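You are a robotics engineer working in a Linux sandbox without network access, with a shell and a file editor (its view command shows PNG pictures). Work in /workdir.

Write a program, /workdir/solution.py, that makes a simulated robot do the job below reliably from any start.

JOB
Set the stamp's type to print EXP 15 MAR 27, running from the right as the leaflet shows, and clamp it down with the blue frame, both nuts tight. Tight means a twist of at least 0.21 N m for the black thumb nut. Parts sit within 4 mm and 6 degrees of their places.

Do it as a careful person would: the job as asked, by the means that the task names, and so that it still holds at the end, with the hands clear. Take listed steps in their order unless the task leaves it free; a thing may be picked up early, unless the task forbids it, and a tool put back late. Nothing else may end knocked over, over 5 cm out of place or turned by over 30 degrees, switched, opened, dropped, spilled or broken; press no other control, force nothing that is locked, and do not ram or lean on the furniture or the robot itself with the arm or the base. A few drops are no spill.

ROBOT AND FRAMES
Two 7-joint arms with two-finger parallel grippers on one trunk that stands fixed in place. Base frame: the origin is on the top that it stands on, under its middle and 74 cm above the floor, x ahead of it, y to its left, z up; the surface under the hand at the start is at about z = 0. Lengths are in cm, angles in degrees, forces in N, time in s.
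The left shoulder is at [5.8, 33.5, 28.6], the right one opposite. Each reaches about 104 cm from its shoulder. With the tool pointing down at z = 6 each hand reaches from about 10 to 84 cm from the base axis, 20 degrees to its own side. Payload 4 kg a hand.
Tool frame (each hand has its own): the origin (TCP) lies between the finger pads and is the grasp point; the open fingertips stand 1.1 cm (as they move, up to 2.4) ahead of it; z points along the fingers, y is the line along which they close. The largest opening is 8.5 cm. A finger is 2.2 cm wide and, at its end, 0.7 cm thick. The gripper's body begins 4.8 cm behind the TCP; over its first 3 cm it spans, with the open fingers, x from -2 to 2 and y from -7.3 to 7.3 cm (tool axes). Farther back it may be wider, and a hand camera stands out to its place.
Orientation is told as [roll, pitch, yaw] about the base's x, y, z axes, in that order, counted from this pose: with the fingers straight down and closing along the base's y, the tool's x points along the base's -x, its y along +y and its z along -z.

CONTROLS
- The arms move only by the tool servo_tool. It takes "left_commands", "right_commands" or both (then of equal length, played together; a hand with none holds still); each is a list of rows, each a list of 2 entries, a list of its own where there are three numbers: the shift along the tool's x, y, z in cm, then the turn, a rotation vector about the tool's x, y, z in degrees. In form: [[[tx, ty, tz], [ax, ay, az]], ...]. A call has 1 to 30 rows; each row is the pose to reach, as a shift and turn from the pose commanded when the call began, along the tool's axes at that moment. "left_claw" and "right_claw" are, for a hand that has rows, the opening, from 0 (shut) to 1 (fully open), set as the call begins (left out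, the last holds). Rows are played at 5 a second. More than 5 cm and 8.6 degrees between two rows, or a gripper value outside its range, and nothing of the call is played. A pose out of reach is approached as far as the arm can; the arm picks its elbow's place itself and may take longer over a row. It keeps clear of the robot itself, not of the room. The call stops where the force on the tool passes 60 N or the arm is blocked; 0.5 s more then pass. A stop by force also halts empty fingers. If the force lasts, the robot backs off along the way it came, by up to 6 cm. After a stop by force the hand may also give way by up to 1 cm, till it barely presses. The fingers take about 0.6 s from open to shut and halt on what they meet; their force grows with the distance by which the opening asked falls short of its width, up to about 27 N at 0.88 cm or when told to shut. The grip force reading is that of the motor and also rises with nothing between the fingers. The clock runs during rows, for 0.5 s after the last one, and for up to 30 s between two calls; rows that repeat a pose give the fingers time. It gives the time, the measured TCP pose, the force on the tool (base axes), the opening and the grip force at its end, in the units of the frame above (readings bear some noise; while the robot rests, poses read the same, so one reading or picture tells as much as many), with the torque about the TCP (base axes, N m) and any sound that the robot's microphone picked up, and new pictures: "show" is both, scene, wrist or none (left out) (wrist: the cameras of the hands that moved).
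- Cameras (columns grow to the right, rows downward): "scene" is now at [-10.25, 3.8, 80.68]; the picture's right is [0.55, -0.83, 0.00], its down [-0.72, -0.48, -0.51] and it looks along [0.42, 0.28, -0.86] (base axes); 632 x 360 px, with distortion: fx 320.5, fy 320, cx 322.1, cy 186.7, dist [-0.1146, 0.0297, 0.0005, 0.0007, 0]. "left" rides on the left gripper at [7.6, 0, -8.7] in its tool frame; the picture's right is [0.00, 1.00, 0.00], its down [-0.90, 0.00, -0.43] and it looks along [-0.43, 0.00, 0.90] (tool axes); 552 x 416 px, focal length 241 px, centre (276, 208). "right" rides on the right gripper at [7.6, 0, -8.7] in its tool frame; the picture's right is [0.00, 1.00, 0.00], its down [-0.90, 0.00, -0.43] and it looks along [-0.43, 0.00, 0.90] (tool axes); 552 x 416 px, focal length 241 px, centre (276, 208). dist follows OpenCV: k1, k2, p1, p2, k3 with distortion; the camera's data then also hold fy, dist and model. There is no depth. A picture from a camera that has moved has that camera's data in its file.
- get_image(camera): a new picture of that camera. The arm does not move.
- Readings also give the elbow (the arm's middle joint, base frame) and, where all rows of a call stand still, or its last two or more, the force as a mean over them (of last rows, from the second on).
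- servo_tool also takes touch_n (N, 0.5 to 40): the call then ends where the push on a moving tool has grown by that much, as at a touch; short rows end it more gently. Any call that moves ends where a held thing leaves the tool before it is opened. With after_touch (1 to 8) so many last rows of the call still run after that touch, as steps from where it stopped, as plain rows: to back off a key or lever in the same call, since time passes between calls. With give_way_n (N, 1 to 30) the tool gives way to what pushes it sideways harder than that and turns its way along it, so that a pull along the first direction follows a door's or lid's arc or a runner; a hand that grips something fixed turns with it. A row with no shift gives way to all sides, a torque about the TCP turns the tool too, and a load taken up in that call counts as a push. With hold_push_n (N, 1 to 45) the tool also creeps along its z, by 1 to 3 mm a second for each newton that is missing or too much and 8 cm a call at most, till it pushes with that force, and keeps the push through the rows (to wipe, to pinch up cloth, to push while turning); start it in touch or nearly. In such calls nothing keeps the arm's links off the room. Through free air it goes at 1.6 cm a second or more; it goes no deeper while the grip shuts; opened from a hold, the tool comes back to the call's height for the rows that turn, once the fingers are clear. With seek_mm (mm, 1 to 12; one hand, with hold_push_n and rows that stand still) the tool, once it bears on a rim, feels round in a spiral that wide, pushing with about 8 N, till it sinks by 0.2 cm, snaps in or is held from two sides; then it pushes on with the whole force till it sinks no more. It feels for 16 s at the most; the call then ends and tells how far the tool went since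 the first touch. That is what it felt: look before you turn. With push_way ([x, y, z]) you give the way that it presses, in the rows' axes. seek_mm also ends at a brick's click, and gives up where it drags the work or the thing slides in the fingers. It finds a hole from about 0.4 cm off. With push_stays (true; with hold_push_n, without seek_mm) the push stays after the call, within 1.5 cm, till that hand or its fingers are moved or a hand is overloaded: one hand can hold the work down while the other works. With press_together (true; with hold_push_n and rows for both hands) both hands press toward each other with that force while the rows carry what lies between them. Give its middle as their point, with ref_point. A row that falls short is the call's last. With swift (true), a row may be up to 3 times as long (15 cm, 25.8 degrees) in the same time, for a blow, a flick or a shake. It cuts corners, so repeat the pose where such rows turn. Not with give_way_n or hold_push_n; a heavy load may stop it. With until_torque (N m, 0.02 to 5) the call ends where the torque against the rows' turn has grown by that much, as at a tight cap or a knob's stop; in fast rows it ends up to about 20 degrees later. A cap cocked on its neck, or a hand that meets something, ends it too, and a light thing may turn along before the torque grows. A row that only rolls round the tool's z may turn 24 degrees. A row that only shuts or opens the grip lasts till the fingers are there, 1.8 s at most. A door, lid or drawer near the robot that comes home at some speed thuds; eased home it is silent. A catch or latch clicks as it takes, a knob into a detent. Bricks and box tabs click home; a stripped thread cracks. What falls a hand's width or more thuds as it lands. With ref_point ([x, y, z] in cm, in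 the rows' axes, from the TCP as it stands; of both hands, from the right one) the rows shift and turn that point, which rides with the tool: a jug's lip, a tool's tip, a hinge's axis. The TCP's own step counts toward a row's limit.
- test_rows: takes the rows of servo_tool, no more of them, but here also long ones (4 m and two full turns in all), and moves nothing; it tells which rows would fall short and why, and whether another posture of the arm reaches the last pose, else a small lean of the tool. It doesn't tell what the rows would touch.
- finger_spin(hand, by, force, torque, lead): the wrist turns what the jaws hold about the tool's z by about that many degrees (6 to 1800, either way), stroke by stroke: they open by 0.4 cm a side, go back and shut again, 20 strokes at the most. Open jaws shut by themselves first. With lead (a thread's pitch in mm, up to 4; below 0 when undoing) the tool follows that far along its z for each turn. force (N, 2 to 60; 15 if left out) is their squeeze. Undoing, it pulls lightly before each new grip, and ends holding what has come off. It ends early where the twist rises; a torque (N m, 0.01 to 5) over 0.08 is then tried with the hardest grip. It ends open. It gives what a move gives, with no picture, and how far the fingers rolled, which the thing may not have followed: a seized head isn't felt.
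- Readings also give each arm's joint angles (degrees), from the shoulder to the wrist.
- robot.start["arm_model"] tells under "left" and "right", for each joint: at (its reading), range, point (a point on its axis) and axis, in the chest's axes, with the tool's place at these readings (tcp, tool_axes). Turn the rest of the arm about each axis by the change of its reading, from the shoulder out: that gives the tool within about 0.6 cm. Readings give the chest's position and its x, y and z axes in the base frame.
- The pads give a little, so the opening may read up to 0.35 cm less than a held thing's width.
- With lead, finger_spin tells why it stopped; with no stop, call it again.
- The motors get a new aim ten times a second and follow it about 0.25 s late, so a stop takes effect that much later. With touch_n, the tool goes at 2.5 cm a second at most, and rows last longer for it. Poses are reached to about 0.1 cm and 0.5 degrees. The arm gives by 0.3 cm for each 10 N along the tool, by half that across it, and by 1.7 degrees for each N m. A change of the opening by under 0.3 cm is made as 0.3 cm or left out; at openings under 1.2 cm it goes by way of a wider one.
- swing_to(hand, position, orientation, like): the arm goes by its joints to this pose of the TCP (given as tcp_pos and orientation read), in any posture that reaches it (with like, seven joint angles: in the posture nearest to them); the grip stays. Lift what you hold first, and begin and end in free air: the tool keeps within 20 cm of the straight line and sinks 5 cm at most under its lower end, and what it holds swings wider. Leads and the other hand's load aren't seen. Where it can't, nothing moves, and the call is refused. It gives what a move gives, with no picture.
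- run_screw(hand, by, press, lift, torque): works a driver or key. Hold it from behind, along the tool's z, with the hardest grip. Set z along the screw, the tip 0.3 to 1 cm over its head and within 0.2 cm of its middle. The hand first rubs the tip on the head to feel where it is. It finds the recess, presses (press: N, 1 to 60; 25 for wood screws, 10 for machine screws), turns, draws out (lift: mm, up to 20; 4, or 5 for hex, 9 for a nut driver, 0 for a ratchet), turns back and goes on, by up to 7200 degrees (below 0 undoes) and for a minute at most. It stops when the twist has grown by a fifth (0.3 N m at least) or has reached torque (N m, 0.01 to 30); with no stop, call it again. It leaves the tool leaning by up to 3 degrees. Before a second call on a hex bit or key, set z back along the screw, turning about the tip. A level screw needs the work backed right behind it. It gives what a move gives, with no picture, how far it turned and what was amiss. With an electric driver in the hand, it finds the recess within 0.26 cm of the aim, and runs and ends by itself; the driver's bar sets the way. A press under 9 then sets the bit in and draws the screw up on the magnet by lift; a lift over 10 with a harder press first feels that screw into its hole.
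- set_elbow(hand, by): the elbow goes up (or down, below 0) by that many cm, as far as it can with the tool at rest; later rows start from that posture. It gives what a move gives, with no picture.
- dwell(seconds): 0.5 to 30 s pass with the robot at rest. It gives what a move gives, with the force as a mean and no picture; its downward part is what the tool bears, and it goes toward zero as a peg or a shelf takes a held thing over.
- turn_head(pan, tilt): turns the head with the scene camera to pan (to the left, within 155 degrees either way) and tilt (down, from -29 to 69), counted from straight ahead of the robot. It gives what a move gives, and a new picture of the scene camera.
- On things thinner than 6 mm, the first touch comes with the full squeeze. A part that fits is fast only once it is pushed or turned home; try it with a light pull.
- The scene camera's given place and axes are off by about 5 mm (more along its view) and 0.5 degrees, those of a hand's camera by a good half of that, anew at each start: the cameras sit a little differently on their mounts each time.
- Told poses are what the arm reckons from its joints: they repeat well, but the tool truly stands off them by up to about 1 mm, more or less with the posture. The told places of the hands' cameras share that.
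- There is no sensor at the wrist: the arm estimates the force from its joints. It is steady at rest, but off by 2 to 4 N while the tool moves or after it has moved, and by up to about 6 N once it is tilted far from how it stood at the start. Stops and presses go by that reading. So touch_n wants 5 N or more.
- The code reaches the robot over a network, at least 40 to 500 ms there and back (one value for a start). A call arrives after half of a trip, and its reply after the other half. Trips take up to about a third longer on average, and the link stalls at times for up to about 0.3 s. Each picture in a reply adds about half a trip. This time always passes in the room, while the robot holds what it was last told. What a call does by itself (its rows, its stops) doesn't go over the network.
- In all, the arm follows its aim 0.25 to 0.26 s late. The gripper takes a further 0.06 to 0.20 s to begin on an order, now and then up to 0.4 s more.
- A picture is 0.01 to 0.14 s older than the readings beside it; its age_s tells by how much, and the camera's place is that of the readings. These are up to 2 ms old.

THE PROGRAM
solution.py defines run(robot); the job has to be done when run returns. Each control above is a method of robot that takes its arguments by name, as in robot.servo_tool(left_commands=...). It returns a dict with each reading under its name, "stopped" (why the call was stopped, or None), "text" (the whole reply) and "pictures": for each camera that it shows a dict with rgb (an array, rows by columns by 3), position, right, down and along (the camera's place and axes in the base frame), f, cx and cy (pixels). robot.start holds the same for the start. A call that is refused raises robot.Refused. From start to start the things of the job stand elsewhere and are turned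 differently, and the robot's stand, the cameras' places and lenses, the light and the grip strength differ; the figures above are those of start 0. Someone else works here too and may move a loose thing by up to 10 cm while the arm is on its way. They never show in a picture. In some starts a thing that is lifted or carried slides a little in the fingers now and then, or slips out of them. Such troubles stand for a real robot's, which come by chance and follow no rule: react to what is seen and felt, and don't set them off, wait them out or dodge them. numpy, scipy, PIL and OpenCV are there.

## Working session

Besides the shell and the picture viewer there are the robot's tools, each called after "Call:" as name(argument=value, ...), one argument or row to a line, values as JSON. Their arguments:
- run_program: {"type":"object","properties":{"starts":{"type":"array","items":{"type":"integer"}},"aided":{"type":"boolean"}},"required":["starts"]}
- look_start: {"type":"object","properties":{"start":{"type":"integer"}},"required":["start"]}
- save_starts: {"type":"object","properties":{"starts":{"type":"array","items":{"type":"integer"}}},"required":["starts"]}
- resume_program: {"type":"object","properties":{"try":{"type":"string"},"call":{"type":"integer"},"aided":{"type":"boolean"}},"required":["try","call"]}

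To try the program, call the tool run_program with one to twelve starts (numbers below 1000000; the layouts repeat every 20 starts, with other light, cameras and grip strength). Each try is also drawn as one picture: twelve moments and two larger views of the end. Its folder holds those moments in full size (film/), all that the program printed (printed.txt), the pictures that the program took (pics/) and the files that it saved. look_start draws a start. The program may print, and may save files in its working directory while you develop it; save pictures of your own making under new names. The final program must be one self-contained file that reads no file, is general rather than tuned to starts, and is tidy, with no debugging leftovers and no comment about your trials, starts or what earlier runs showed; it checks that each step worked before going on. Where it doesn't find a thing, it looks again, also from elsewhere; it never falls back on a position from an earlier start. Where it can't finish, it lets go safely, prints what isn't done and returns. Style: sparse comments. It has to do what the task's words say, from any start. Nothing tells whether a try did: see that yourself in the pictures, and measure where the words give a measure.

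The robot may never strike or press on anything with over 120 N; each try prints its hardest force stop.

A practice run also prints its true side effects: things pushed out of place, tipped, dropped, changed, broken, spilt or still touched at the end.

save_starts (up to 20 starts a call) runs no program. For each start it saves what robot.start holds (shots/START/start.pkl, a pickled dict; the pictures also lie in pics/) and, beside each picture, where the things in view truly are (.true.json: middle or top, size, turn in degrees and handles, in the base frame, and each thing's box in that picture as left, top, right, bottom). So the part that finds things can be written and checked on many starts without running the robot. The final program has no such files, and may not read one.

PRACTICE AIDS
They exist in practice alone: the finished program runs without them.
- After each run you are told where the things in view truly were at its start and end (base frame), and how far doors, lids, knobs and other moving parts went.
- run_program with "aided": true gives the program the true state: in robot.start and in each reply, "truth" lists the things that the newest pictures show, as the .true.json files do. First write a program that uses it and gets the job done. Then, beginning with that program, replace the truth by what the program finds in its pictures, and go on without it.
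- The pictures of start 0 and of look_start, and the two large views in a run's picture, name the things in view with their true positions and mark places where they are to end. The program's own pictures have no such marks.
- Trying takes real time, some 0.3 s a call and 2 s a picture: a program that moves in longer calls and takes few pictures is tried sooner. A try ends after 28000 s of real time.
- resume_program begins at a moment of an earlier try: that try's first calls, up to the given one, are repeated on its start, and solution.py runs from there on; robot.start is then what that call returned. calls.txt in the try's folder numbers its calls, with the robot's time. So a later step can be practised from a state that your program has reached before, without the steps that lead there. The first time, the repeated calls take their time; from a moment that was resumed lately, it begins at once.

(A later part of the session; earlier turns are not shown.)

```bash
cd /workdir/dev; cat a_core.py
```

```text
"""Sets the date stamp's type, clamps it with the blue frame and tightens both nuts.

Lengths are in cm, angles in degrees; poses are 4 x 4 matrices in the base frame.
"""
from collections import namedtuple
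from functools import lru_cache, partial
from itertools import product

import cv2
import numpy as np
from scipy.ndimage import gaussian_filter1d
from scipy.spatial import ConvexHull
from scipy.spatial.transform import Rotation


class Failed(Exception):
    """A step can't be done."""


class Mishap(Exception):
    """A part isn't where it should be, in the hand or on the table."""


# ---------------------------------------------------------------- geometry

def wrap(angle):
    return (angle + 180.0) % 360.0 - 180.0


def turn(x=0.0, y=0.0, z=0.0):
    T = np.eye(4)
    T[:3, :3] = cv2.Rodrigues(np.radians([x, y, z]))[0]
    return T


def shift(x=0.0, y=0.0, z=0.0):
    T = np.eye(4)
    T[:3, 3] = x, y, z
    return T


def inv(T):
    return np.linalg.inv(T)


def apply(T, points):
    return np.asarray(points, float) @ T[:3, :3].T + T[:3, 3]


def rotvec(T):
    return Rotation.from_matrix(T[:3, :3]).as_rotvec(degrees=True)


def bearing(v):
    return np.degrees(np.arctan2(v[1], v[0]))


def gap(A, B):
    return np.linalg.norm(A[:3, 3] - B[:3, 3])


def angle(A, B):
    return np.linalg.norm(rotvec(inv(A) @ B))


def tilt(T):
    return np.degrees(np.arccos(np.clip(T[2, 2], -1, 1)))


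def raised(T, height):
    return shift(z=height) @ T


def over(T, height):
    """The tool pose at that height, or higher, from which open fingers come down to T."""
    way = np.array([0, 0, 1.0]) - T[2, 1] * T[:3, 1]
    return shift(*(way * max(0, height - T[2, 3]) / way[2])) @ T


# ---------------------------------------------------------------- arms

DOWN = turn(x=180)
UPPER_ARM, FOREARM, WRIST_TO_TCP = 42.08, 31.43, 30.95
NEAREST, FARTHEST = 25.2, 72.0
ROW_TIME = 0.2


def tip_length(opening):
    """How far the fingertips stand ahead of the TCP."""
    return np.sqrt(5.72 ** 2 - (opening / 2 - 0.54) ** 2) - 3.3


def lean_and_heading(T):
    axis = np.cross([0, 0, -1.0], T[:3, 2])
    size = np.linalg.norm(axis)
    lean = axis / max(size, 1e-9) * np.degrees(np.arctan2(size, -T[2, 2]))
    return lean, bearing((turn(*-lean) @ T)[:3, 0])


class Hand:
    def __init__(self, robot, name):
        self.robot, self.name = robot, name
        self.side = 1 if name == 'left' else -1
        axis = robot.start['arm_model'][name]['point'][0]
        self.shoulder = np.add(robot.start['chest position'], [axis[0], axis[1], 0])
        self.mount, self.mount_support = None, 0.0
        self.parked = False
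        self.read(robot.start)
        self.aim = self.pose

    def read(self, reply):
        angles = reply[self.name + '_orientation']
        self.pose = shift(*reply[self.name + '_tcp_pos'])
        self.pose[:3, :3] = Rotation.from_euler('xyz', angles, degrees=True).as_matrix() @ np.diag([-1, 1, -1])
        self.opening = reply[self.name + '_opening']
        self.force = np.array(reply[self.name + '_contact_force'])
        self.stopped = reply['stopped']
        return reply

    def reach(self, T):
        return T[:3, 3] - WRIST_TO_TCP * T[:3, 2] - self.shoulder

    def posture(self, T):
        """Joint angles for this tool pose with the elbow straight up."""
        w = self.reach(T)
        d, a, b = np.linalg.norm(w), UPPER_ARM, FOREARM
        bend = 180 - np.degrees(np.arccos(np.clip((a * a + b * b - d * d) / (2 * a * b), -1, 1)))
        lift = np.degrees(np.arccos(w[2] / d) - np.arccos(np.clip((a * a + d * d - b * b) / (2 * a * d), -1, 1)))
        W = inv(turn(z=bearing(w)) @ turn(y=lift + bend)) @ T
        twist, pitch = bearing(W[:2, 2]), np.degrees(np.arccos(np.clip(W[2, 2], -1, 1)))
        roll = wrap(bearing([-W[2, 0], W[2, 1]]) - 180)
        return [-self.side * bearing(w), lift, 0.0, bend, self.side * twist, pitch, self.side * roll]

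    def strain(self, T):
        """A cost that grows toward the arm's limits; infinite beyond them."""
        d, q = np.linalg.norm(self.reach(T)), self.posture(T)
        if not NEAREST <= d <= FARTHEST or abs(q[6]) > 160 or not 8 < q[5] < 112 or abs(q[4]) > 110:
            return np.inf
        return max(0, d - 69.5) + max(0, 27 - d) + abs(q[6]) / 60

    def between(self, A, B, fractions):
        """Poses on the way from A to B that keep the wrist within its ranges."""
        (lean_a, head_a), (lean_b, head_b) = lean_and_heading(A), lean_and_heading(B)
        az_a, az_b = bearing(self.reach(A)), bearing(self.reach(B))
        sweep = wrap(head_b - az_b) - wrap(head_a - az_a) + az_b - az_a
        if abs(wrap(sweep)) < 30:
            sweep = wrap(sweep)
        nearest = min(NEAREST + 0.5, np.linalg.norm(self.reach(A)), np.linalg.norm(self.reach(B)))
        poses = []
        for s in fractions:
            T = shift(*(A[:3, 3] * (1 - s) + B[:3, 3] * s))
            T = T @ turn(*(lean_a * (1 - s) + lean_b * s)) @ turn(z=head_a + sweep * s) @ DOWN
            w = self.reach(T)
            if np.linalg.norm(w) < nearest:
                T[:2, 3] += w[:2] * (np.sqrt(nearest ** 2 - w[2] ** 2) / np.linalg.norm(w[:2]) - 1)
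            poses.append(T)
        return poses

    def path(self, A, B, speed, eased):
        probe = self.between(A, B, np.linspace(0, 1, 9))
        steps = [inv(P) @ Q for P, Q in zip(probe, probe[1:])]
        rows = 8 * max(max(np.linalg.norm(S[:3, 3]) / (speed * ROW_TIME), np.linalg.norm(rotvec(S)) / 7.5)
                       for S in steps)
        count = int(np.ceil(rows * (1.3 if eased else 1.0) + 1e-6))
        s = np.arange(1, count + 1) / count
        return self.between(A, B, s - 0.045 * np.sin(2 * np.pi * s) if eased else s)

    def rows(self, poses):
        steps = [inv(self.aim) @ T for T in poses]
        return [[S[:3, 3].tolist(), rotvec(S).tolist()] for S in steps]

    def play(self, poses, opening=None, **options):
        """Plays the poses as rows; tells whether they ran to the end."""
        self.parked = False
        if opening is not None:
            options[self.name + '_claw'] = float(np.clip(opening / 8.5, 0, 1))
        for k in range(0, len(poses), 22):
            part = poses[k:k + 22]
            reply = self.read(self.robot.servo_tool(**{self.name + '_commands': self.rows(part)}, **options))
            if self.stopped or gap(self.pose, part[-1]) > 1.0 or 'out of reach' in reply['text']:
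                self.aim = self.pose
                return False
            self.aim = part[-1]
        return True

    def move(self, *goals, speed=20.0, hold=1, **options):
        poses = []
        for A, B in zip((self.aim,) + goals, goals):
            poses += self.path(A, B, speed, eased=speed > 5)
        return self.play(poses + [goals[-1]] * hold, **options) and gap(self.pose, goals[-1]) < 0.6

    def grip(self, opening):
        return self.play([self.aim] * 2, opening)

    def trim(self, goal):
        """Takes out what the arm stands off the goal, sideways first of all."""
        for _ in range(2):
            error = goal[:3, 3] - self.pose[:3, 3]
            if np.abs(error * [1, 1, 0.5]).max() < 0.075:
                break
            if not self.play([shift(*error) @ self.aim] * 2):
                return False
        self.aim = goal
        return gap(self.pose, goal) < 0.3

    def look(self):
        return self.read(self.robot.servo_tool(**{self.name + '_commands': self.rows([self.aim])}, show='wrist'))

    def feel(self, goal, force=6.0, speed=1.0):
        """Creeps toward the goal; tells whether something was met on the way."""
        return not self.play(self.path(self.aim, goal, speed, eased=False), touch_n=force)

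    def can_follow(self, goals):
        poses = [T for A, B in zip([self.aim] + goals, goals) for T in self.between(A, B, [0.34, 0.67, 1.0])]
        reply = self.robot.test_rows(**{self.name + '_commands': self.rows(poses)})
        return 'would fall short' not in reply['text']

    def swing(self, T):
        angles = Rotation.from_matrix(T[:3, :3] @ np.diag([-1, 1, -1])).as_euler('xyz', degrees=True)
        try:
            self.read(self.robot.swing_to(hand=self.name, position=T[:3, 3].tolist(), orientation=angles.tolist(),
                                          like=[float(q) for q in self.posture(T)]))
        except self.robot.Refused:
            return False
        self.parked = False
        self.aim = self.pose
        return not self.stopped and gap(self.pose, T) < 1.0

    def park(self):
        """Folds the arm up over its own base, clear of the work and the other arm."""
        if self.parked:
            return
        high = raised(self.aim, max(0, 20 - self.aim[2, 3]))
        if high[0, 3] > 40:
            high = raised(high, max(0, 36 - high[2, 3]))
            self.move(high)
            high = shift(x=40 - high[0, 3]) @ high
        if gap(high, self.aim) > 0.1:
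            self.move(high)
        rest = shift(*self.shoulder) @ turn(z=-10) @ shift(32, 0, 33) @ DOWN @ turn(y=30)
        self.parked = self.swing(rest) or self.move(rest)
```

```bash
cd /workdir/dev; cat b_see.py
```

```text
# ---------------------------------------------------------------- parts

def box(x0, x1, y0, y1, z0, z1):
    return np.array([(x, y, z) for x in (x0, x1) for y in (y0, y1) for z in (z0, z1)], float)


def disc(radius, z0, z1, x=0.0, sides=20):
    angles = np.linspace(0, 2 * np.pi, sides, endpoint=False)
    return np.array([(x + radius * np.cos(a), radius * np.sin(a), z) for a in angles for z in (z0, z1)])


def ring(points):
    points = np.array(points, float)
    return list(zip(points, np.roll(points, -1, axis=0)))


def rectangle(x, y, z):
    return ring([(-x, -y, z), (x, -y, z), (x, y, z), (-x, y, z)])


def circle(radius, z, x=0.0, sides=20):
    return ring(disc(radius, z, z, x, sides)[::2])


def pieces(edges, length):
    """The edges cut into stretches of about that length, with small gaps between them."""
    stretches = []
    for a, b in np.array(edges, float):
        count = max(1, round(np.linalg.norm(b - a) / length))
        stretches += [[a + (b - a) * (k + s) / count for s in (0.12, 0.88)] for k in range(count)]
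    return np.array(stretches)


class Shape:
    """Convex solids of one material, the edges that show on them, and the ways they can rest on a flat."""

    def __init__(self, solids, edges=(), material=None, rests=()):
        self.solids, self.edges, self.material = solids, edges, material
        self.rests = [np.eye(4), *rests]
        self.planes = [np.unique(ConvexHull(solid).equations.round(5), axis=0) for solid in solids]
        self.corners = np.vstack(solids)
        self.size = np.ptp(self.corners, axis=0)
        self.middle = self.corners.min(axis=0) + self.size / 2
        self.radius = np.linalg.norm(self.corners - self.middle, axis=1).max()

    def standing(self, attitude, spot):
        """The pose with that attitude whose middle is over the spot and whose lowest corner is at its height."""
        middle = apply(attitude, self.middle)
        return shift(spot[0] - middle[0], spot[1] - middle[1], spot[2] - apply(attitude, self.corners)[:, 2].min()) @ attitude


class Part:
    def __init__(self, shape, pose, name=None):
        self.shape, self.pose, self.name = shape, pose, name

    def at(self, pose):
        return Part(self.shape, pose, self.name)

    @property
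    def centre(self):
        return apply(self.pose, self.shape.middle)

    @property
    def corners(self):
        return apply(self.pose, self.shape.corners)

    @property
    def solids(self):
        return [apply(self.pose, solid) for solid in self.shape.solids]

    def distance(self, points):
        """How far the points are outside the part, at least; negative inside."""
        local = (points - self.pose[:3, 3]) @ self.pose[:3, :3]
        return np.min([(local @ planes[:, :3].T + planes[:, 3]).max(axis=-1) for planes in self.shape.planes], axis=0)

    def hides(self, points, eye):
        points, eye = apply(inv(self.pose), points), apply(inv(self.pose), eye)
        hidden = np.zeros(len(points), bool)
        for planes in self.shape.planes:
            start, end = points @ planes[:, :3].T + planes[:, 3] + 0.02, planes[:, :3] @ eye + planes[:, 3] + 0.02
            crossing = start / np.where(np.abs(start - end) < 1e-9, 1e-9, start - end)
            enters = np.where(start > end, crossing, 0).max(axis=1)
            leaves = np.where(start > end, 1, crossing).min(axis=1)
            hidden |= np.maximum(enters, 0) < np.minimum(leaves, 1)
        return hidden


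def clearance(points, things, enough=1.0):
    """The least distance from the points to the table and the things, or `enough` where it is more."""
    least = min(enough, points[:, 2].min())
    for thing in things:
        local = (points - thing.pose[:3, 3]) @ thing.pose[:3, :3]
        near = (np.abs(local - thing.shape.middle) < thing.shape.size / 2 + enough).all(axis=1)
        if near.any():
            least = min(least, thing.distance(points[near]).min())
    return least


def type_shape(width, height):
    x = width / 2
    profile = [(-1.1, 0), (1.1, 0), (1.1, 1.2), (0.8, 1.2), (0.8, height), (-0.8, height), (-0.8, 1.2), (-1.1, 1.2)]
    edges = [edge for side in (-x, x) for edge in ring([(side, y, z) for y, z in profile])]
    edges += [((-x, y, z), (x, y, z)) for y, z in profile]
    rests = [turn(y=90), turn(x=90 + np.degrees(np.arctan2(0.3, height - 1.2))), turn(x=180)]
    return Shape([box(-x, x, -1.1, 1.1, 0, 1.2), box(-x, x, -0.8, 0.8, 0, height)], pieces(edges, 0.7), 'brass', rests)


def holder_shape():
    solids = [box(-12.2, 12.2, -3, 3, 0, 1.4), box(-11.8, -6.7, -2.3, 2.3, 0, 2.6), box(6.7, 11.8, -2.3, 2.3, 0, 2.6),
              box(-11.8, 11.8, -2.3, -1.15, 0, 2.6), box(-11.8, 11.8, 1.15, 2.3, 0, 2.6),
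              disc(0.28, 2.6, STUD_TOP, -STUD, 8), disc(0.28, 2.6, STUD_TOP, STUD, 8)]
    edges = rectangle(12.2, 3, 1.4) + rectangle(11.8, 2.3, 2.6) + rectangle(6.7, 1.15, 2.6) + rectangle(6.7, 1.15, 1.4)
    edges += [((-6, -3, 0), (6, -3, 0)), ((-6, -2.3, 1.4), (6, -2.3, 1.4))]
    edges += [edge for x in (-6, 6) for edge in (((x, -3, 0), (x, -3, 1.4)), ((x, -2.3, 1.4), (x, -3, 1.4)))]
    return Shape(solids, pieces(edges, 1.0))


def clamped_shape():
    """The holder with the frame on it."""
    top = pieces(rectangle(11.6, 2, NUT_SEAT) + rectangle(6.8, 0.9, NUT_SEAT), 0.7)
    return Shape(HOLDER.solids + [solid + [0, 0, FRAME_SEAT] for solid in FRAME.solids], np.r_[HOLDER.edges, top])


def frame_shape():
    solids = [box(-11.6, -6.8, -2, 2, 0, 0.5), box(6.8, 11.6, -2, 2, 0, 0.5),
              box(-11.6, 11.6, -2, -0.9, 0, 0.5), box(-11.6, 11.6, 0.9, 2, 0, 0.5)]
    edges = [edge for z in (0, 0.5) for edge in rectangle(11.6, 2, z) + rectangle(6.8, 0.9, z)]
    return Shape(solids, pieces(edges + circle(0.38, 0.5, -STUD, 6) + circle(0.38, 0.5, STUD, 6), 1.0), 'blue')


def nut_shape():
    edges = circle(1.385, 0.45) + circle(1.385, 1.4) + circle(0.93, 0, sides=14) + circle(0.35, 0, sides=6) + circle(0.35, 1.4, sides=6)
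    return Shape([disc(1.4, 0.45, 1.4), disc(0.93, 0, 0.45)], pieces(edges, 1.0), 'black', [turn(y=90), turn(x=180)])


def tray_shape(x, y, fittings=()):
    rims = [rim * [s, s, 1] for rim in (box(x - 0.6, x, -y, y, 0, 1.2), box(-x, x, y - 0.6, y, 0, 1.2)) for s in (1, -1)]
    edges = [np.multiply(edge, [s, s, 1]) for s in (1, -1)
             for edge in (((x, 2 - y, 1.2), (x, y - 2, 1.2)), ((2 - x, y, 1.2), (x - 2, y, 1.2)))]
    return Shape([box(-x, x, -y, y, 0, 0.6), *rims, *fittings], pieces(edges, 2.0), 'brown')


def pads_shape():
    """The outline that the pads of the open fingers show to the hand camera."""
    outline = np.array([(0.98, 5.03, -2.4), (0.98, 5.02, 0.95), (0.98, 4.21, 0.95), (-0.96, 4.21, 0.95), (-0.96, 4.21, -2.6)])
    edges = np.stack([outline[:-1], outline[1:]], axis=1)
    return Shape([box(-0.9, 0.9, 4.3, 4.9, -2, 0.9)], pieces(np.r_[edges, edges * [1, -1, 1]], 0.55))


def gripper_solids(opening):
    """Convex pieces of the gripper in the tool frame: pads first, then links and palm."""
    y, z = opening / 2, tip_length(opening)
    halves = [box(-1.1, 1.1, y, y + 0.75, z - 3.75, z),
              box(-0.7, 0.7, y + 0.7, y + 1.4, z - 3.75, z - 0.6),
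              box(-1.4, 1.4, y, y + 2.0, z - 5.2, z - 3.6),
              np.r_[box(-2, 2, y - 0.1, y + 1.8, z - 5.6, z - 5.2), box(-2, 2, 0.6, 2.2, -8.6, -8)],
              np.r_[box(-1.4, 1.4, y + 1.2, y + 3.3, z - 5.6, z - 4.2), box(-1.4, 1.4, 3, 6.9, -8.6, -7.4)]]
    return [solid * [1, side, 1] for solid in halves for side in (1, -1)] + [box(-3, 3, -3.7, 3.7, -8.6, -6.0)]


STUD, STUD_TOP = 10.0, 4.8
SLOT_END, SLOT_FLOOR, FRAME_SEAT, NUT_SEAT, THREAD_START = 6.7, 1.4, 2.6, 3.1, 3.7
HOLDER, FRAME, NUT, PADS = holder_shape(), frame_shape(), nut_shape(), pads_shape()
CLAMPED, STUD_END = clamped_shape(), Shape([disc(0.29, NUT_SEAT - 0.25, STUD_TOP - 0.15)], material='bare')
WORD, DIGIT, BLANK = type_shape(3.3, 2.6), type_shape(1.3, 2.6), type_shape(1.3, 2.3)
TYPE_TRAY = tray_shape(10, 9.5)
CLAMP_TRAY = tray_shape(13.5, 7.5, [box(x - 0.5, x + 0.5, -0.5, 5.5, 0, 1.8) for x in (-8, 8)])
SHAPES = {'brass': [WORD, DIGIT, BLANK], 'blue': [FRAME], 'black': [NUT]}


# ---------------------------------------------------------------- pictures

def ramp(value, low, high):
    return np.clip((value - low) / (high - low), 0, 1)


def round_kernel(size):
    return cv2.getStructuringElement(cv2.MORPH_ELLIPSE, (size, size))


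class Blob:
    def __init__(self, outline):
        self.outline = outline
        self.area = cv2.contourArea(np.float32(outline[:, :2]))
        (x, y), (a, b), angle = cv2.minAreaRect(np.float32(outline[:, :2]))
        self.centre, self.length, self.width = np.array([x, y, outline[0, 2]]), max(a, b), min(a, b)
        self.pose = shift(x, y) @ turn(z=angle + 90 * (b > a))


class View:
    """A picture with its camera, and how much each pixel looks like each material."""

    def __init__(self, picture, camera, tool=None, opening=None):
        self.rgb = picture['rgb'].astype(np.float32)
        self.size = np.array(self.rgb.shape[1::-1])
        self.focus = np.array([picture['f'], picture.get('fy', picture['f'])])
        self.middle = np.array([picture['cx'], picture['cy']]) - 0.5
        self.dist = np.array(picture.get('dist', [0.0] * 5))
        self.camera, self.eye = camera, camera[:3, 3]
        self.clear = np.ones(self.rgb.shape[:2], np.float32)
        if tool is not None:
            gripper = [self.project(apply(tool, solid)) for solid in gripper_solids(opening)]
            self.clear = cv2.erode(self.clear - (painted(gripper, self.size, fine=1) > 0), np.ones((5, 5)))
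        soft = cv2.GaussianBlur(self.rgb, (0, 0), 0.7) + 3
        red, green, blue = np.moveaxis(np.log(soft / self.table_colour(soft)), 2, 0)
        warm, yellow = red - green, green - blue
        brass = np.minimum(ramp(yellow - 1.25 * warm, 0.05, 0.19), ramp(yellow, 0.08, 0.3))
        brass = np.maximum(brass, ramp(yellow - warm, 0.04, 0.1) * ramp(yellow, 0.13, 0.21) * ramp(green, -0.5, -0.25))
        cool = -warm - 0.5 * yellow
        bluish = np.maximum(ramp(cool, 0.1, 0.4), ramp(cool, 0.1, 0.21) * ramp(blue, -0.9, -0.55))
        grey = (1 - ramp(warm, 0.05, 0.2)) * (1 - brass) * (1 - bluish)
        rim = cv2.erode(green, cv2.circle(np.zeros((17, 17), np.uint8), (8, 8), 8, 1))
        holes = ramp(rim - green, 0.2, 0.5) * (cv2.blur(grey, (19, 19)) > 0.6) * self.clear
        self.layers = {'brass': brass, 'blue': bluish, 'bare': 1 - bluish, 'red': ramp(warm - yellow, 0.15, 0.55),
                       'brown': np.minimum(ramp(warm, 0.08, 0.2), ramp(yellow, 0.06, 0.16)),
                       'black': grey * ramp(-np.maximum(red, blue), 0.45, 0.85), 'hole': cv2.dilate(holes, round_kernel(17))}

    def table_colour(self, soft):
        pixels = soft[::4, ::4][self.clear[::4, ::4] > 0]
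        for limit in (0.2, 0.1):
            tint = np.log(pixels / pixels[:, 1:2])
            middle = np.median(tint, axis=0) if limit < 0.2 else 0
            pixels = pixels[np.abs(tint - middle).max(axis=1) < limit]
        return np.median(pixels[pixels[:, 1] >= np.median(pixels[:, 1])], axis=0)

    def depth(self, points):
        return (np.asarray(points) - self.eye) @ self.camera[:3, 2]

    def project(self, points):
        local = (np.asarray(points) - self.eye) @ self.camera[:3, :3]
        flat = local[..., :2] / np.maximum(local[..., 2:], 0.5)
        if self.dist.any():
            k1, k2, p1, p2, k3 = self.dist
            x, y = flat[..., 0], flat[..., 1]
            r2 = x * x + y * y
            gain = 1 + r2 * (k1 + r2 * (k2 + r2 * k3))
            flat = np.stack([x * gain + 2 * p1 * x * y + p2 * (r2 + 2 * x * x),
                             y * gain + 2 * p2 * x * y + p1 * (r2 + 2 * y * y)], axis=-1)
        return flat * self.focus + self.middle

    def meet(self, pixels, height):
        """Where the pixels' rays meet the level plane at that height."""
        flat = ((np.asarray(pixels, float) - self.middle) / self.focus).reshape(-1, 1, 2)
        flat = cv2.undistortPoints(flat, np.eye(3), self.dist)[:, 0]
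        rays = np.c_[flat, np.ones(len(flat))] @ self.camera[:3, :3].T
        points = self.eye + rays * (height - self.eye[2]) / np.minimum(rays[:, 2:], -0.01)
        return points.reshape(np.shape(pixels)[:-1] + (3,))

    def sample(self, layer, points):
        """The layer's values where the points (a grid of them) show."""
        pixels = np.clip(self.project(points), -9, 9999).astype(np.float32)
        return cv2.remap(layer, pixels[..., 0], pixels[..., 1], cv2.INTER_LINEAR)

    def shows(self, points):
        """Which points are in the picture and not behind the gripper."""
        return (self.depth(points) > 3) & (self.sample(self.clear, points[None])[0] > 0.99)

    def blobs(self, materials, height, least, known=()):
        """The blobs of these materials, of at least that area, that the known parts don't explain."""
        mask = (np.max([self.layers[material] for material in materials], axis=0) * self.clear > 0.45).astype(np.uint8)
        if known:
            covered = painted([self.project(solid) for part in known for solid in part.solids], self.size, fine=1)
            mask[cv2.dilate(covered, round_kernel(5)) > 0] = 0
        outlines = cv2.findContours(cv2.morphologyEx(mask, cv2.MORPH_CLOSE, round_kernel(3)), cv2.RETR_EXTERNAL, cv2.CHAIN_APPROX_NONE)[0]
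        blobs = [Blob(self.meet(outline[:, 0], height)) for outline in outlines if len(outline) > 5]
        return [blob for blob in blobs if blob.area >= least]

    def overlooks(self, point, margin):
        """Whether the picture shows the point steeply from above, with some of its surroundings."""
        sight = self.eye - point
        around = point + margin * np.array([(1, 0, 0), (-1, 0, 0), (0, 1, 0), (0, -1, 0)])
        return sight[2] > 0.72 * np.linalg.norm(sight) and self.shows(around).all()

    def edges_near(self, a, b, reach):
        """For stretches from pixel a to pixel b: a point on the nearest real edge, its normal and its strength."""
        length = np.linalg.norm(b - a, axis=1)
        normal = (b - a)[:, ::-1] * [-1, 1] / np.maximum(length, 1e-6)[:, None]
        offsets = np.arange(-reach - 3, reach + 3.1, 0.25)
        along = a[:, None] + (b - a)[:, None] * np.linspace(0.05, 0.95, 8)[:, None]
        grid = (along[:, :, None] + normal[:, None, None] * offsets[:, None]).reshape(-1, len(offsets), 2)
        profile = cv2.remap(self.rgb, *np.moveaxis(grid.astype(np.float32), 2, 0), cv2.INTER_CUBIC,
                            borderMode=cv2.BORDER_REPLICATE).reshape(len(a), 8, -1, 3).mean(axis=1)
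        slope = gaussian_filter1d(4 * np.linalg.norm(gaussian_filter1d(profile, 2, axis=1, order=1), axis=2), 2, axis=1)
        peaks = (slope[:, 1:-1] >= slope[:, :-2]) & (slope[:, 1:-1] > slope[:, 2:]) & (np.abs(offsets[1:-1]) <= reach)
        merit = peaks * np.sqrt(slope[:, 1:-1]) * np.exp(-(offsets[1:-1] / reach) ** 2)
        best = merit.argmax(axis=1) + 1
        before, peak, after = (slope[np.arange(len(a)), best + k] for k in (-1, 0, 1))
        offset = offsets[best] + 0.125 * np.clip((before - after) / np.minimum(before - 2 * peak + after, -1e-9), -2, 2)
        strength = (merit.max(axis=1) > 0) * ramp(peak, 1.5, 9.5) * np.sqrt(np.minimum(1, length / 8))
        return (a + b) / 2 + normal * offset[:, None], normal, strength


def painted(outlines, size, fine=4):
    """The share of each pixel that the hulls of these sets of pixels cover."""
    canvas = np.zeros((size[1] * fine, size[0] * fine), np.uint8)
    for pixels in outlines:
        corners = np.round(np.clip((pixels + 0.5) * fine - 0.5, -2e4, 2e4) * 8).astype(np.int32)
        cv2.fillConvexPoly(canvas, cv2.convexHull(corners), 255, shift=3)
    return cv2.resize(canvas, tuple(size), interpolation=cv2.INTER_AREA) / np.float32(255)


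class Patch:
    """A small map of the blob of one material that a view shows at a point."""

    def __init__(self, view, material, point, radius, others):
        self.view, self.size = view, 48 if radius < 6 else 96
        ball = np.clip(view.project(point + radius * np.r_[np.eye(3), -np.eye(3)]), 0, view.size)
        self.step = max(np.ptp(ball, axis=0).max() / self.size, 0.1)
        self.corner = (ball.min(axis=0) + ball.max(axis=0) - self.step * (self.size - 1)) / 2
        self.pixels = (self.corner + self.step * np.indices((self.size, self.size)).T).astype(np.float32)
        self.found, self.weight = self.taken(view.layers[material]), self.taken(view.clear)
        level = view.meet(self.pixels, point[2]).reshape(-1, 3)
        for other in others:
            if np.linalg.norm(other.centre - point) < other.shape.radius + 2 * radius:
                alike = other.shape.material == material
                mask = self.cover(other) > 0 if alike else other.hides(level, view.eye).reshape(self.size, -1)
                self.weight *= 1 - cv2.dilate(mask.astype(np.float32), round_kernel(3))
        if radius < 6:
            tight, wide = (cv2.morphologyEx(self.found * self.weight, cv2.MORPH_CLOSE, round_kernel(k)) for k in (3, 9))
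            self.found = np.maximum(tight, np.minimum(wide, 2 * self.taken(view.layers['black']) + tight))
            self.keep_nearest_blob((view.project(point) - self.corner) / self.step)

    def taken(self, layer):
        return cv2.remap(cv2.GaussianBlur(layer, (0, 0), 0.4 * self.step), self.pixels, None, cv2.INTER_LINEAR)

    def keep_nearest_blob(self, pixel):
        solid = cv2.morphologyEx((self.found * self.weight > 0.5).astype(np.uint8), cv2.MORPH_OPEN, round_kernel(3))
        count, labels, stats, middles = cv2.connectedComponentsWithStats(solid)
        if count > 1:
            nearest = 1 + np.argmin(np.linalg.norm(middles[1:] - pixel, axis=1) - np.sqrt(stats[1:, 4]))
            self.found *= cv2.dilate((labels == nearest).astype(np.uint8), round_kernel(5))

    def cover(self, part):
        return painted([(self.view.project(solid) - self.corner) / self.step for solid in part.solids], [self.size] * 2)

    def footprint(self, height):
        return self.view.meet(self.pixels[::2, ::2][(self.found * self.weight)[::2, ::2] > 0.5], height)

    def centroid(self):
        mass = self.found * self.weight + 1e-6
        return (self.pixels * mass[..., None]).sum(axis=(0, 1)) / mass.sum()


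# ---------------------------------------------------------------- fitting

LEVEL = (1, 1, 0.01, 0.01, 0.01, 10)
LOOSE = (1, 1, 1, 20, 20, 20)


def nudged(part, step, pivot=None):
    pivot = part.centre if pivot is None else pivot
    return part.at(shift(*(pivot + step[:3])) @ turn(*step[3:]) @ shift(*-pivot) @ part.pose)


def improve(errors, step, spread, probe, scale):
    """One robust Gauss-Newton round on a pose step whose expected size is `spread`."""
    now = errors(step)
    slopes = np.zeros((len(now), 6))
    for k in np.flatnonzero(np.array(spread) > 0.02):
        change = np.eye(6)[k] * probe[k // 3]
        slopes[:, k] = (errors(step + change) - errors(step - change)) / (2 * change[k])
    weighted = slopes.T / (1 + (now / scale) ** 2)
    prior = np.diag(1 / np.square(spread))
    return step - np.linalg.solve(weighted @ slopes + prior, weighted @ now + prior @ step)


def fit_edges(views, part, spread, reaches=(3, 2, 1.5), others=(), pivot=None):
    """Moves the part till its edges lie on those in the views; also tells the share that do."""
    step, found = np.zeros(6), []

    def errors(step):
        middles = apply(nudged(part, step, pivot).pose, part.shape.edges.mean(axis=1))
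        return np.concatenate([((view.project(middles[shown]) - point) * normal).sum(axis=1) * strength
                               for view, shown, point, normal, strength in found]) / 0.5

    for reach in reaches:
        current, found = nudged(part, step, pivot), []
        ends = apply(current.pose, part.shape.edges).reshape(-1, 3)
        for view in views:
            shown = view.shows(ends)
            for blocker in [current, *others]:
                if np.linalg.norm(blocker.centre - current.centre) < blocker.shape.radius + part.shape.radius + 3:
                    shown &= ~blocker.hides(ends, view.eye)
            shown = shown.reshape(-1, 2).all(axis=1)
            if shown.any():
                pixels = view.project(ends.reshape(-1, 2, 3)[shown])
                found.append((view, shown, *view.edges_near(pixels[:, 0], pixels[:, 1], reach)))
        if not found:
            return part, 0.0
        for _ in range(3):
            step = improve(errors, step, spread, (0.01, 0.1), reach / 2)
    strength = np.concatenate([item[4] for item in found])
    near = np.abs(errors(step)) * 0.5 < 0.8 * strength
    return nudged(part, step, pivot), float(np.sum(strength * near) / (len(strength) + 3))


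def overlap(patches, part, stray=1.0):
    """How well the part's outline and the patches' blobs agree, from 0 to 1; `stray` weighs what lies outside it."""
    covers = [patch.cover(part) for patch in patches]
    both = sum((np.minimum(cover, patch.found) * patch.weight).sum() for cover, patch in zip(covers, patches))
    either = sum(((cover + stray * np.maximum(patch.found - cover, 0)) * patch.weight).sum() for cover, patch in zip(covers, patches))
    return both / (either + 2)


def fit_outline(patches, part, spread, rounds=5):
    def errors(step):
        moved = nudged(part, step)
        return np.concatenate([cv2.GaussianBlur((patch.cover(moved) - patch.found) * patch.weight, (0, 0), 1.0).ravel()
                               for patch in patches]) / 0.25

    step = np.zeros(6)
    for _ in range(rounds):
        step = improve(errors, step, spread, (0.15, 10 / part.shape.radius), 4.0)
    return nudged(part, step)


def floors_under(points, things):
    """The heights of the surfaces that lie under a fair share of the points."""
    columns = np.stack(np.broadcast_arrays(points[:, :1], points[:, 1:2], np.arange(0, 4.1, 0.1)), axis=2)
    tops = np.zeros(len(points), int)
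    for thing in things:
        if np.linalg.norm(points - thing.centre, axis=1).min() < thing.shape.radius:
            tops = np.maximum(tops, ((thing.distance(columns) < 0.03) * np.arange(columns.shape[1])).max(axis=1))
    counts = np.bincount(tops)
    return [0.1 * k for k in np.argsort(-counts)[:3] if counts[k] > 0.04 * len(points)]


def crossing(patches, guess):
    """The point that the patches' blobs show, near the guess in height."""
    heights = guess[2] + np.arange(-1.5, 3, 0.1)
    points = np.array([[patch.view.meet(pixel, z) for z in heights] for patch in patches for pixel in [patch.centroid()]])
    return points.mean(axis=0)[np.argmin(points.var(axis=0).sum(axis=1) + 0.001 * (heights - guess[2]) ** 2)]
```

```bash
cd /workdir/dev; cat b2_read.py c_plan.py
```

```text
# ---------------------------------------------------------------- telling the parts

def glyphs(names, drawing):
    """Bitmaps of 0.1 cm a cell, mirrored as they stand on the type."""
    rows = [line.split() for line in drawing.strip().splitlines()]
    cells = [np.float32([[cell == '.' for cell in row[k][::-1]] for row in rows]) for k in range(len(names))]
    return {name: cv2.GaussianBlur(np.pad(bitmap, 1, constant_values=1), (0, 0), 0.6) for name, bitmap in zip(names, cells)}


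GLYPH_HEIGHT = 2.72
GLYPHS = {WORD: glyphs(['EXP', 'MAR', 'APR'], """
    #########.###....###.#######.. ###....###.....##.....######.. ....###....#######...######...
    #########..###..###..########. ###....###....####....#######. ...#####...########..#######..
    ###........###..###..###..#### ####..####....####....##...### ...#####...##...###..##...###.
    ###.........######...###...### ####..####....####....##...### ...##.##...##....##..##...###.
    ###..........####....###...### ####..####...######...##...### ..###.###..##...###..##...###.
    ########.....####....###..#### ##.####.##...##..##...#######. ..##...##..########..#######..
    ########.....####....########. ##.####.##...##..##...######.. ..##...##..#######...######...
    ###..........####....#######.. ##.####.##..########..##.###.. .#########.##........##.###...
    ###.........######...###...... ##..##..##..########..##..###. .#########.##........##..###..
    ###........###..###..###...... ##..##..##..##....##..##..###. .##.....##.##........##..###..
    ###........###..###..###...... ##......##.###....###.##...### ###.....#####........##...###.
    #########.###....###.###...... ##......##.##......##.##...### ##.......####........##...###.
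    #########.###....###.###...... ##......##.##......##.##....## ##.......####........##....###
    """), DIGIT: glyphs(['1', '2', '4', '5', '7', '8'], """
    ...###... ..#####.. ....####. .#######. ######### ..#####..
    .#####... .#######. ....####. .#######. ######### .#######.
    ######... .##...### ...#####. .##...... ......### .##...##.
    ...###... .##...### ...#####. .##...... ......##. ###...###
    ...###... ......##. ..##.###. .#####... .....###. .##...##.
    ...###... .....###. .###.###. ########. .....##.. ..#####..
    ...###... ....###.. .##..###. ###..###. ....###.. ..#####..
    ...###... ...###... ##...###. ......### ....##... .##...##.
    ...###... ..###.... ######### ......### ...###... ###...###
    ...###... .###..... ######### ##....### ...###... ###...###
    ...###... .##...... .....###. ###..###. ...##.... ###...###
    ######### ######### .....###. .#######. ..###.... .#######.
    ######### ######### .....###. ..####... ..###.... ..#####..
    """)}


def top_face(view, part, height, margin):
    """The top of a piece of type as a square-on picture; None where it doesn't show."""
    x, y = part.shape.size[0] / 2 + margin, 0.8 + margin
    grid = np.stack(np.broadcast_arrays(np.arange(-x, x + 0.01, 0.1), np.arange(y, -y - 0.01, -0.1)[:, None], height), axis=2)
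    sight = view.eye - part.centre
    if sight @ part.pose[:3, 2] < 0.55 * np.linalg.norm(sight) or not view.shows(apply(part.pose, [[0, 0, height]]))[0]:
        return None
    return view.sample(view.rgb, apply(part.pose, grid))[..., :2].mean(axis=2)


def ink(face):
    """How much of a face is dark strokes; the edge of a shadow doesn't count."""
    return cv2.morphologyEx(face, cv2.MORPH_BLACKHAT, np.ones((5, 5))).mean() / face.mean()


def read(views, part):
    """The piece named and turned as its top reads, and how sure that is (None where the top doesn't show)."""
    height, margin = (2.3, -0.2) if part.shape is BLANK else (GLYPH_HEIGHT, 0.2)
    faces = [face for view in views if (face := top_face(view, part, height, margin)) is not None]
    if not faces:
        return part, None
    if part.shape is BLANK:
        sure = 1 - 10 * np.mean([ink(face) for face in faces])
        return Part(BLANK, part.pose, 'blank' if sure > 0.55 else part.name), sure
    readings = []
    for (name, bitmap), half_turns in product(GLYPHS[part.shape].items(), (0, 1)):
        match = np.mean([cv2.matchTemplate(face, np.rot90(bitmap, 2 * half_turns).copy(), cv2.TM_CCOEFF_NORMED).max()
                         * ramp(ink(face[3:-3, 3:-3]), 0.015, 0.045) for face in faces])
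        expected = name == part.name and not half_turns
        readings.append((match + 0.12 * expected, match, name, half_turns))
    score, sure, name, half_turns = max(readings)
    if score < 0.65:
        return Part(part.shape, part.pose), sure
    return Part(part.shape, part.pose @ turn(z=180 * half_turns), name), sure


def lettered(view, shape, spot, margin=1.0):
    """The upright piece near the spot whose lettering fits the picture best."""
    best = (-1, None)
    for yaw in range(0, 360, 10):
        part = Part(shape, shift(*spot) @ turn(z=yaw))
        face = top_face(view, part, GLYPH_HEIGHT, margin)
        for bitmap in GLYPHS[shape].values() if face is not None else ():
            match = cv2.matchTemplate(face, bitmap, cv2.TM_CCOEFF_NORMED)
            _, sure, _, (column, row) = cv2.minMaxLoc(match)
            if sure > best[0]:
                best = sure, part.at(part.pose @ shift(0.1 * column - 0.05 * (match.shape[1] - 1), 0.05 * (len(match) - 1) - 0.1 * row))
    return [best[1]] if best[0] > 0.65 else []


BORE = cv2.GaussianBlur(np.float32(np.hypot(*np.indices((17, 17)) - 8) > 3.4), (0, 0), 0.8)


def bore(view, top, reach):
    """The point near the given one, level with it, that looks most like a nut's hole; and how much it does."""
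    steps = np.arange(-0.8 - reach, 0.81 + reach, 0.1)
    grid = top + np.stack(np.broadcast_arrays(steps, steps[:, None], 0), axis=2)
    match = cv2.matchTemplate(view.sample(view.rgb, grid).mean(axis=2), BORE, cv2.TM_CCOEFF_NORMED)
    _, sure, _, (column, row) = cv2.minMaxLoc(match)
    return grid[row + 8, column + 8], sure


def bored(view, spot, others):
    """The nut near the spot, upright and upturned, if a hole shows there and the floor is at that height."""
    hole, sure = bore(view, np.add(spot, [0, 0, 1.4]), 1.8)
    if sure < 0.6 or spot[2] not in floors_under(hole + disc(0.8, 0, 0), others):
        return []
    return [Part(NUT, NUT.standing(rest, (*hole[:2], spot[2]))) for rest in NUT.rests[::2]]


def settle(views, patches, part, spread, others):
    """Fits the part's edges from a near pose; gives it with a merit of about 1 for a true find."""
    twists = (0, -9, 9) if part.shape.material == 'brass' else (0,)
    fits = [fit_edges(views, nudged(part, np.array([0, 0, 0, 0, 0, twist])), spread, others=others) for twist in twists]
    part, support = max(fits, key=lambda fit: fit[1])
    merit = overlap(patches, part)
    if part.shape.material == 'brass':
        part, sure = read(views, part)
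        if sure is not None and part.shape is BLANK:
            merit += 0.4 * min(sure - 0.55, 0.05)
        elif sure is not None:
            merit = max(merit, 3 * sure - 1.7) + 0.4 * (sure - 0.55)
    elif part.shape is NUT and abs(part.pose[2, 2]) > 0.95:
        # A nut's shadow looks as black as itself and its top may glare, so a clear hole counts in place of the outline.
        sure = np.mean([bore(view, part.centre + [0, 0, 0.7], 0.1)[1] for view in views])
        merit = max(merit, 0.85 * ramp(sure, 0.5, 0.85) * max(overlap(patches, part, stray=0.1), ramp(support, 0.2, 0.6)))
    return part, merit + 0.3 * support


def resting_guesses(patches, shape, rest, floor):
    """The two most likely headings of a part that rests in this way."""
    height = apply(shape.standing(rest, (0, 0, floor)), shape.middle)[2]
    x, y, _ = np.mean([patch.view.meet(patch.centroid(), height) for patch in patches], axis=0)
    turned = [Part(shape, shape.standing(turn(z=yaw) @ rest, (x, y, floor))) for yaw in range(0, 360, 15)]
    turned.sort(key=lambda part: -overlap(patches, part))
    _, across, up = turned[0].pose[:3, :3].T
    unlike = [part for part in turned if min(abs(part.pose[:3, 1] @ across), part.pose[:3, 2] @ up) < 0.75]
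    slides = [shift(x=share * shape.radius) for share in (0, -0.15, 0.15, -0.3, 0.3, -0.45, 0.45)]
    return [max((part.at(part.pose @ slide) for slide in slides), key=lambda slid: overlap(patches, slid))
            for part in turned[:1] + unlike[:1]]


def recognise(views, shapes, point, others):
    """The part that best explains the blob at the point, and its merit."""
    radius = max(shape.radius for shape in shapes) + 1.2
    patches = [Patch(view, shapes[0].material, point, radius, others) for view in views if view.shows(point[None])[0]]
    patches = [patch for patch in patches if (patch.found * patch.weight > 0.5).sum() > 30]
    if not patches:
        return None, 0.0
    centre = crossing(patches, point)
    floors = floors_under(np.vstack([patch.footprint(centre[2]) for patch in patches]), others)
    guesses = [part for shape in shapes for rest in shape.rests for floor in floors
               for part in resting_guesses(patches, shape, rest, floor)]
    guesses.sort(key=lambda part: -overlap(patches, part))
    guesses = [fit_outline(patches, part, LEVEL) for part in guesses[:9]]
    guesses += [part for shape in shapes if shape in GLYPHS for floor in floors
                for part in lettered(patches[0].view, shape, (*point[:2], floor))]
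    guesses += [part for floor in {0, *floors} if NUT in shapes for part in bored(patches[0].view, (*point[:2], floor), others)]
    fits = sorted((settle(views, patches, part, LEVEL, others) for part in guesses), key=lambda fit: -fit[1])
    if len(patches) > 1:
        attitudes = [turn(z=yaw) @ turn(*np.multiply(axis, tilt)) for yaw in range(0, 360, 30)
                     for axis in ((1, 0), (0, 1)) for tilt in (30, 60, 135)]
        leaning = [Part(shape, shift(*centre) @ attitude @ shift(*-shape.middle)) for shape in shapes for attitude in attitudes]
        leaning.sort(key=lambda part: -overlap(patches, part))
        for part in leaning[:3] + [nudged(part, np.r_[centre - part.centre, 0, 0, 0]) for part, _ in fits[:3]]:
            part, merit = settle(views, patches, fit_outline(patches, part, LOOSE, rounds=8), LOOSE, others)
            afloat = abs(clearance(apply(part.pose, part.shape.edges.reshape(-1, 3)), others))
            fits.append((part, merit - 0.06 - 0.4 * max(0, afloat - 0.2)))
    return max(fits, key=lambda fit: fit[1])


def calibrated_mount(picture, told):
    """The hand camera's pose on the tool, from where it sees the open pads; and how well those fit."""
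    view, fits = View(picture, told), []
    for offset in sorted(product((0, -0.35, 0.35), repeat=3), key=lambda offset: np.abs(offset).sum()):
        pads, _ = fit_edges([view], Part(PADS, shift(*offset)), [0.3] * 6, (10, 6, 4, 3, 2, 1.5), pivot=view.eye)
        fits.append(fit_edges([view], Part(PADS, shift(*pads.pose[:3, 3])), [0.3] * 6, (4, 3, 2, 1.5, 1.5), pivot=view.eye))
        if fits[-1][1] > 0.78:
            break
    pads, support = max(fits, key=lambda fit: fit[1])
    return inv(pads.pose) @ told if support > 0.65 else told, support


def told_camera(picture):
    camera = shift(*picture['position'])
    camera[:3, :3] = Rotation.from_matrix(np.transpose([picture['right'], picture['down'], picture['along']])).as_matrix()
    return camera


# ---------------------------------------------------------------- grips and plans

TRAVEL, CARRY = 8.7, 6.0  # heights of the empty hand's TCP and of a carried part's lowest corner
Grip = namedtuple('Grip', 'pose width cost')
Plan = namedtuple('Plan', 'hand grip goal opening')


def grip_at(tips, width, cost):
    """The grip whose shut fingertips have this pose in the part's frame."""
    return Grip(tips @ DOWN @ shift(z=-tip_length(width)), width, cost)


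def top_grips(shape):
    """Grips from above that leave room to put the part into its place."""
    grips = []
    for lean, flip in product(range(-24, 25, 3), (0, 180)):
        cos, sin = np.cos(np.radians(lean)), np.sin(np.radians(lean))
        attitude, corner = turn(y=-lean) @ turn(z=flip), 1.1 * abs(sin)
        if shape is FRAME:
            grips += [grip_at(shift(x, 0, z + corner * (z > 0)) @ attitude, 4.0, abs(lean) + abs(x) + 10 * (z + 0.3))
                      for x in (0, -4, 4) for z in (-0.3, 0.12)]
        elif shape is NUT:
            grips += [grip_at(turn(z=yaw) @ shift(z=0.35 + corner) @ attitude, 2.75, abs(lean)) for yaw in (0, 45, 90, 135)]
        else:
            # The pads must not overhang toward the piece that was set before.
            x = min(0, shape.size[0] / 2 - 0.15 - 1.1 * cos - 1.45 * max(0, -sin / cos))
            grips.append(grip_at(shift(x, 0, 1.45 + corner) @ attitude, 1.6, abs(lean)))
    return grips


def faces(shape):
    """Pairs of opposite faces: their middle, with y from one to the other, and how far apart they are."""
    width, _, height = shape.size
    if shape is FRAME:
        return [(shift(x, 0, 0.25), 4.0) for x in (0, -5, 5)]
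    if shape is NUT:
        return [(shift(z=0.9) @ turn(z=yaw), 2.75) for yaw in (0, 45, 90, 135)] + [(shift(z=0.7) @ turn(x=90), 1.4)]
    return [(shift(z=0.6 + height / 2), 1.6), (shift(z=0.6), 2.2),
            (shift(z=height / 2) @ turn(z=90), width), (shift(z=height / 2) @ turn(x=90), height)]


def workable(T):
    return T[2, 2] < -0.45 and abs(T[2, 1]) < 0.55


WRIST = Shape([box(2, 10.8, -4.6, 4.6, -13, -7.3), disc(4.6, -26, -8.6, sides=8), disc(7, -37, -26, sides=8)])


@lru_cache(maxsize=None)
def hand_points(opening):
    """Points all over the gripper, its camera and the wrist, in the tool frame."""
    solids = gripper_solids(opening) + WRIST.solids
    points = list(solids)
    for k, solid in enumerate(solids):
        pairs = {tuple(sorted(pair)) for face in ConvexHull(solid).simplices for pair in zip(face, np.roll(face, 1))}
        points.append(pieces(solid[np.array(list(pairs))], 0.9 if k < 4 else 2.5 if k < 11 else 5.0).reshape(-1, 3))
    return np.vstack(points)


def finger_room(T, width, things, margin):
    """How much wider than the part the fingers can open at this pose."""
    room = 0.0
    for slack in (0.3, 1.4, 2.8, 4.0):
        if clearance(apply(T, hand_points(round(width + slack, 1))), things) < margin:
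            break
        room = slack
    if room and things and Part(WRIST, T).distance(np.vstack([thing.corners for thing in things])).min() < 0.3:
        return 0.0
    return room


def turning_grips(part, attitude, things, margin):
    """Grips that suit the part both as it lies and when it is set down in that attitude."""
    shape, grips = part.shape, []
    own, set_down = [Part(shape, shift(z=50))], shape.standing(attitude, (0, 0, 0))
    holds = sorted(product((0.8, 0.5, 0.25, 0.0, -0.2), (0, -0.5, 0.5)), key=lambda hold: abs(hold[1]) / 3 - hold[0])
    for (face, width), lean, flip in product(faces(shape), np.arange(0, 360, 7.5), (0, 180)):
        centred = face @ turn(y=lean) @ turn(z=flip)
        ends = [pose @ centred @ DOWN for pose in (part.pose, set_down)]
        if not all(map(workable, ends)):
            continue
        shut = hand_points(round(width + 0.3, 1))
        for depth, side in holds:
            cost = 10 * (0.8 - depth) + 3 * abs(side) + sum(tilt(T @ DOWN) ** 2 for T in ends) / 800
            grip = grip_at(centred @ shift(side, 0, -depth), width, cost)
            if (apply(set_down @ grip.pose, shut)[:, 2].min() > 0.2 and clearance(apply(own[0].pose @ grip.pose, shut), own) > 0.08
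                    and finger_room(part.pose @ grip.pose, width, things, margin) > 1):
                grips.append(grip)
                break
    return grips


def lifted(part, grip, height=CARRY):
    """The tool pose that holds the part at carrying height over this place."""
    T = part.pose @ grip.pose
    return raised(T, max(height - part.corners[:, 2].min(), TRAVEL - T[2, 3], 1.5))


def effort(hand, T):
    return max(hand.strain(T), hand.strain(over(T, TRAVEL + 1))) if workable(T) else np.inf


def plans(hands, busy, part, grips, goals, things, margin=0.1):
    """Ways to move the part to one of the goals (pairs of a pose and a cost), the easiest first."""
    takes = []
    for grip in grips:
        T = part.pose @ grip.pose
        efforts = [(effort(hand, T) + 3 * (hand is not busy), hand) for hand in hands]
        if min(cost for cost, _ in efforts) < np.inf and (room := finger_room(T, grip.width, things, margin)) > 1:
            takes += [(cost + grip.cost + 8 / room, hand, grip, min(room, 2.8)) for cost, hand in efforts if cost < np.inf]
    takes.sort(key=lambda take: take[0])
    options = [(cost + extra + effort(hand, goal @ grip.pose), Plan(hand, grip, goal, grip.width + room))
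               for cost, hand, grip, room in takes[:max(30, 3000 // max(1, len(goals)))] for goal, extra in goals]
    for cost, plan in sorted(options, key=lambda option: option[0]):
        if cost == np.inf:
            return
        way = plan.hand.between(lifted(part, plan.grip), lifted(part.at(plan.goal), plan.grip), np.linspace(0, 1, 7))
        load = apply(inv(plan.grip.pose), part.shape.edges.reshape(-1, 3))
        if (finger_room(plan.goal @ plan.grip.pose, plan.grip.width, things, 0.1) > 1
                and all(clearance(apply(T, load), things) > 0.3 for T in way)):
            yield plan
```

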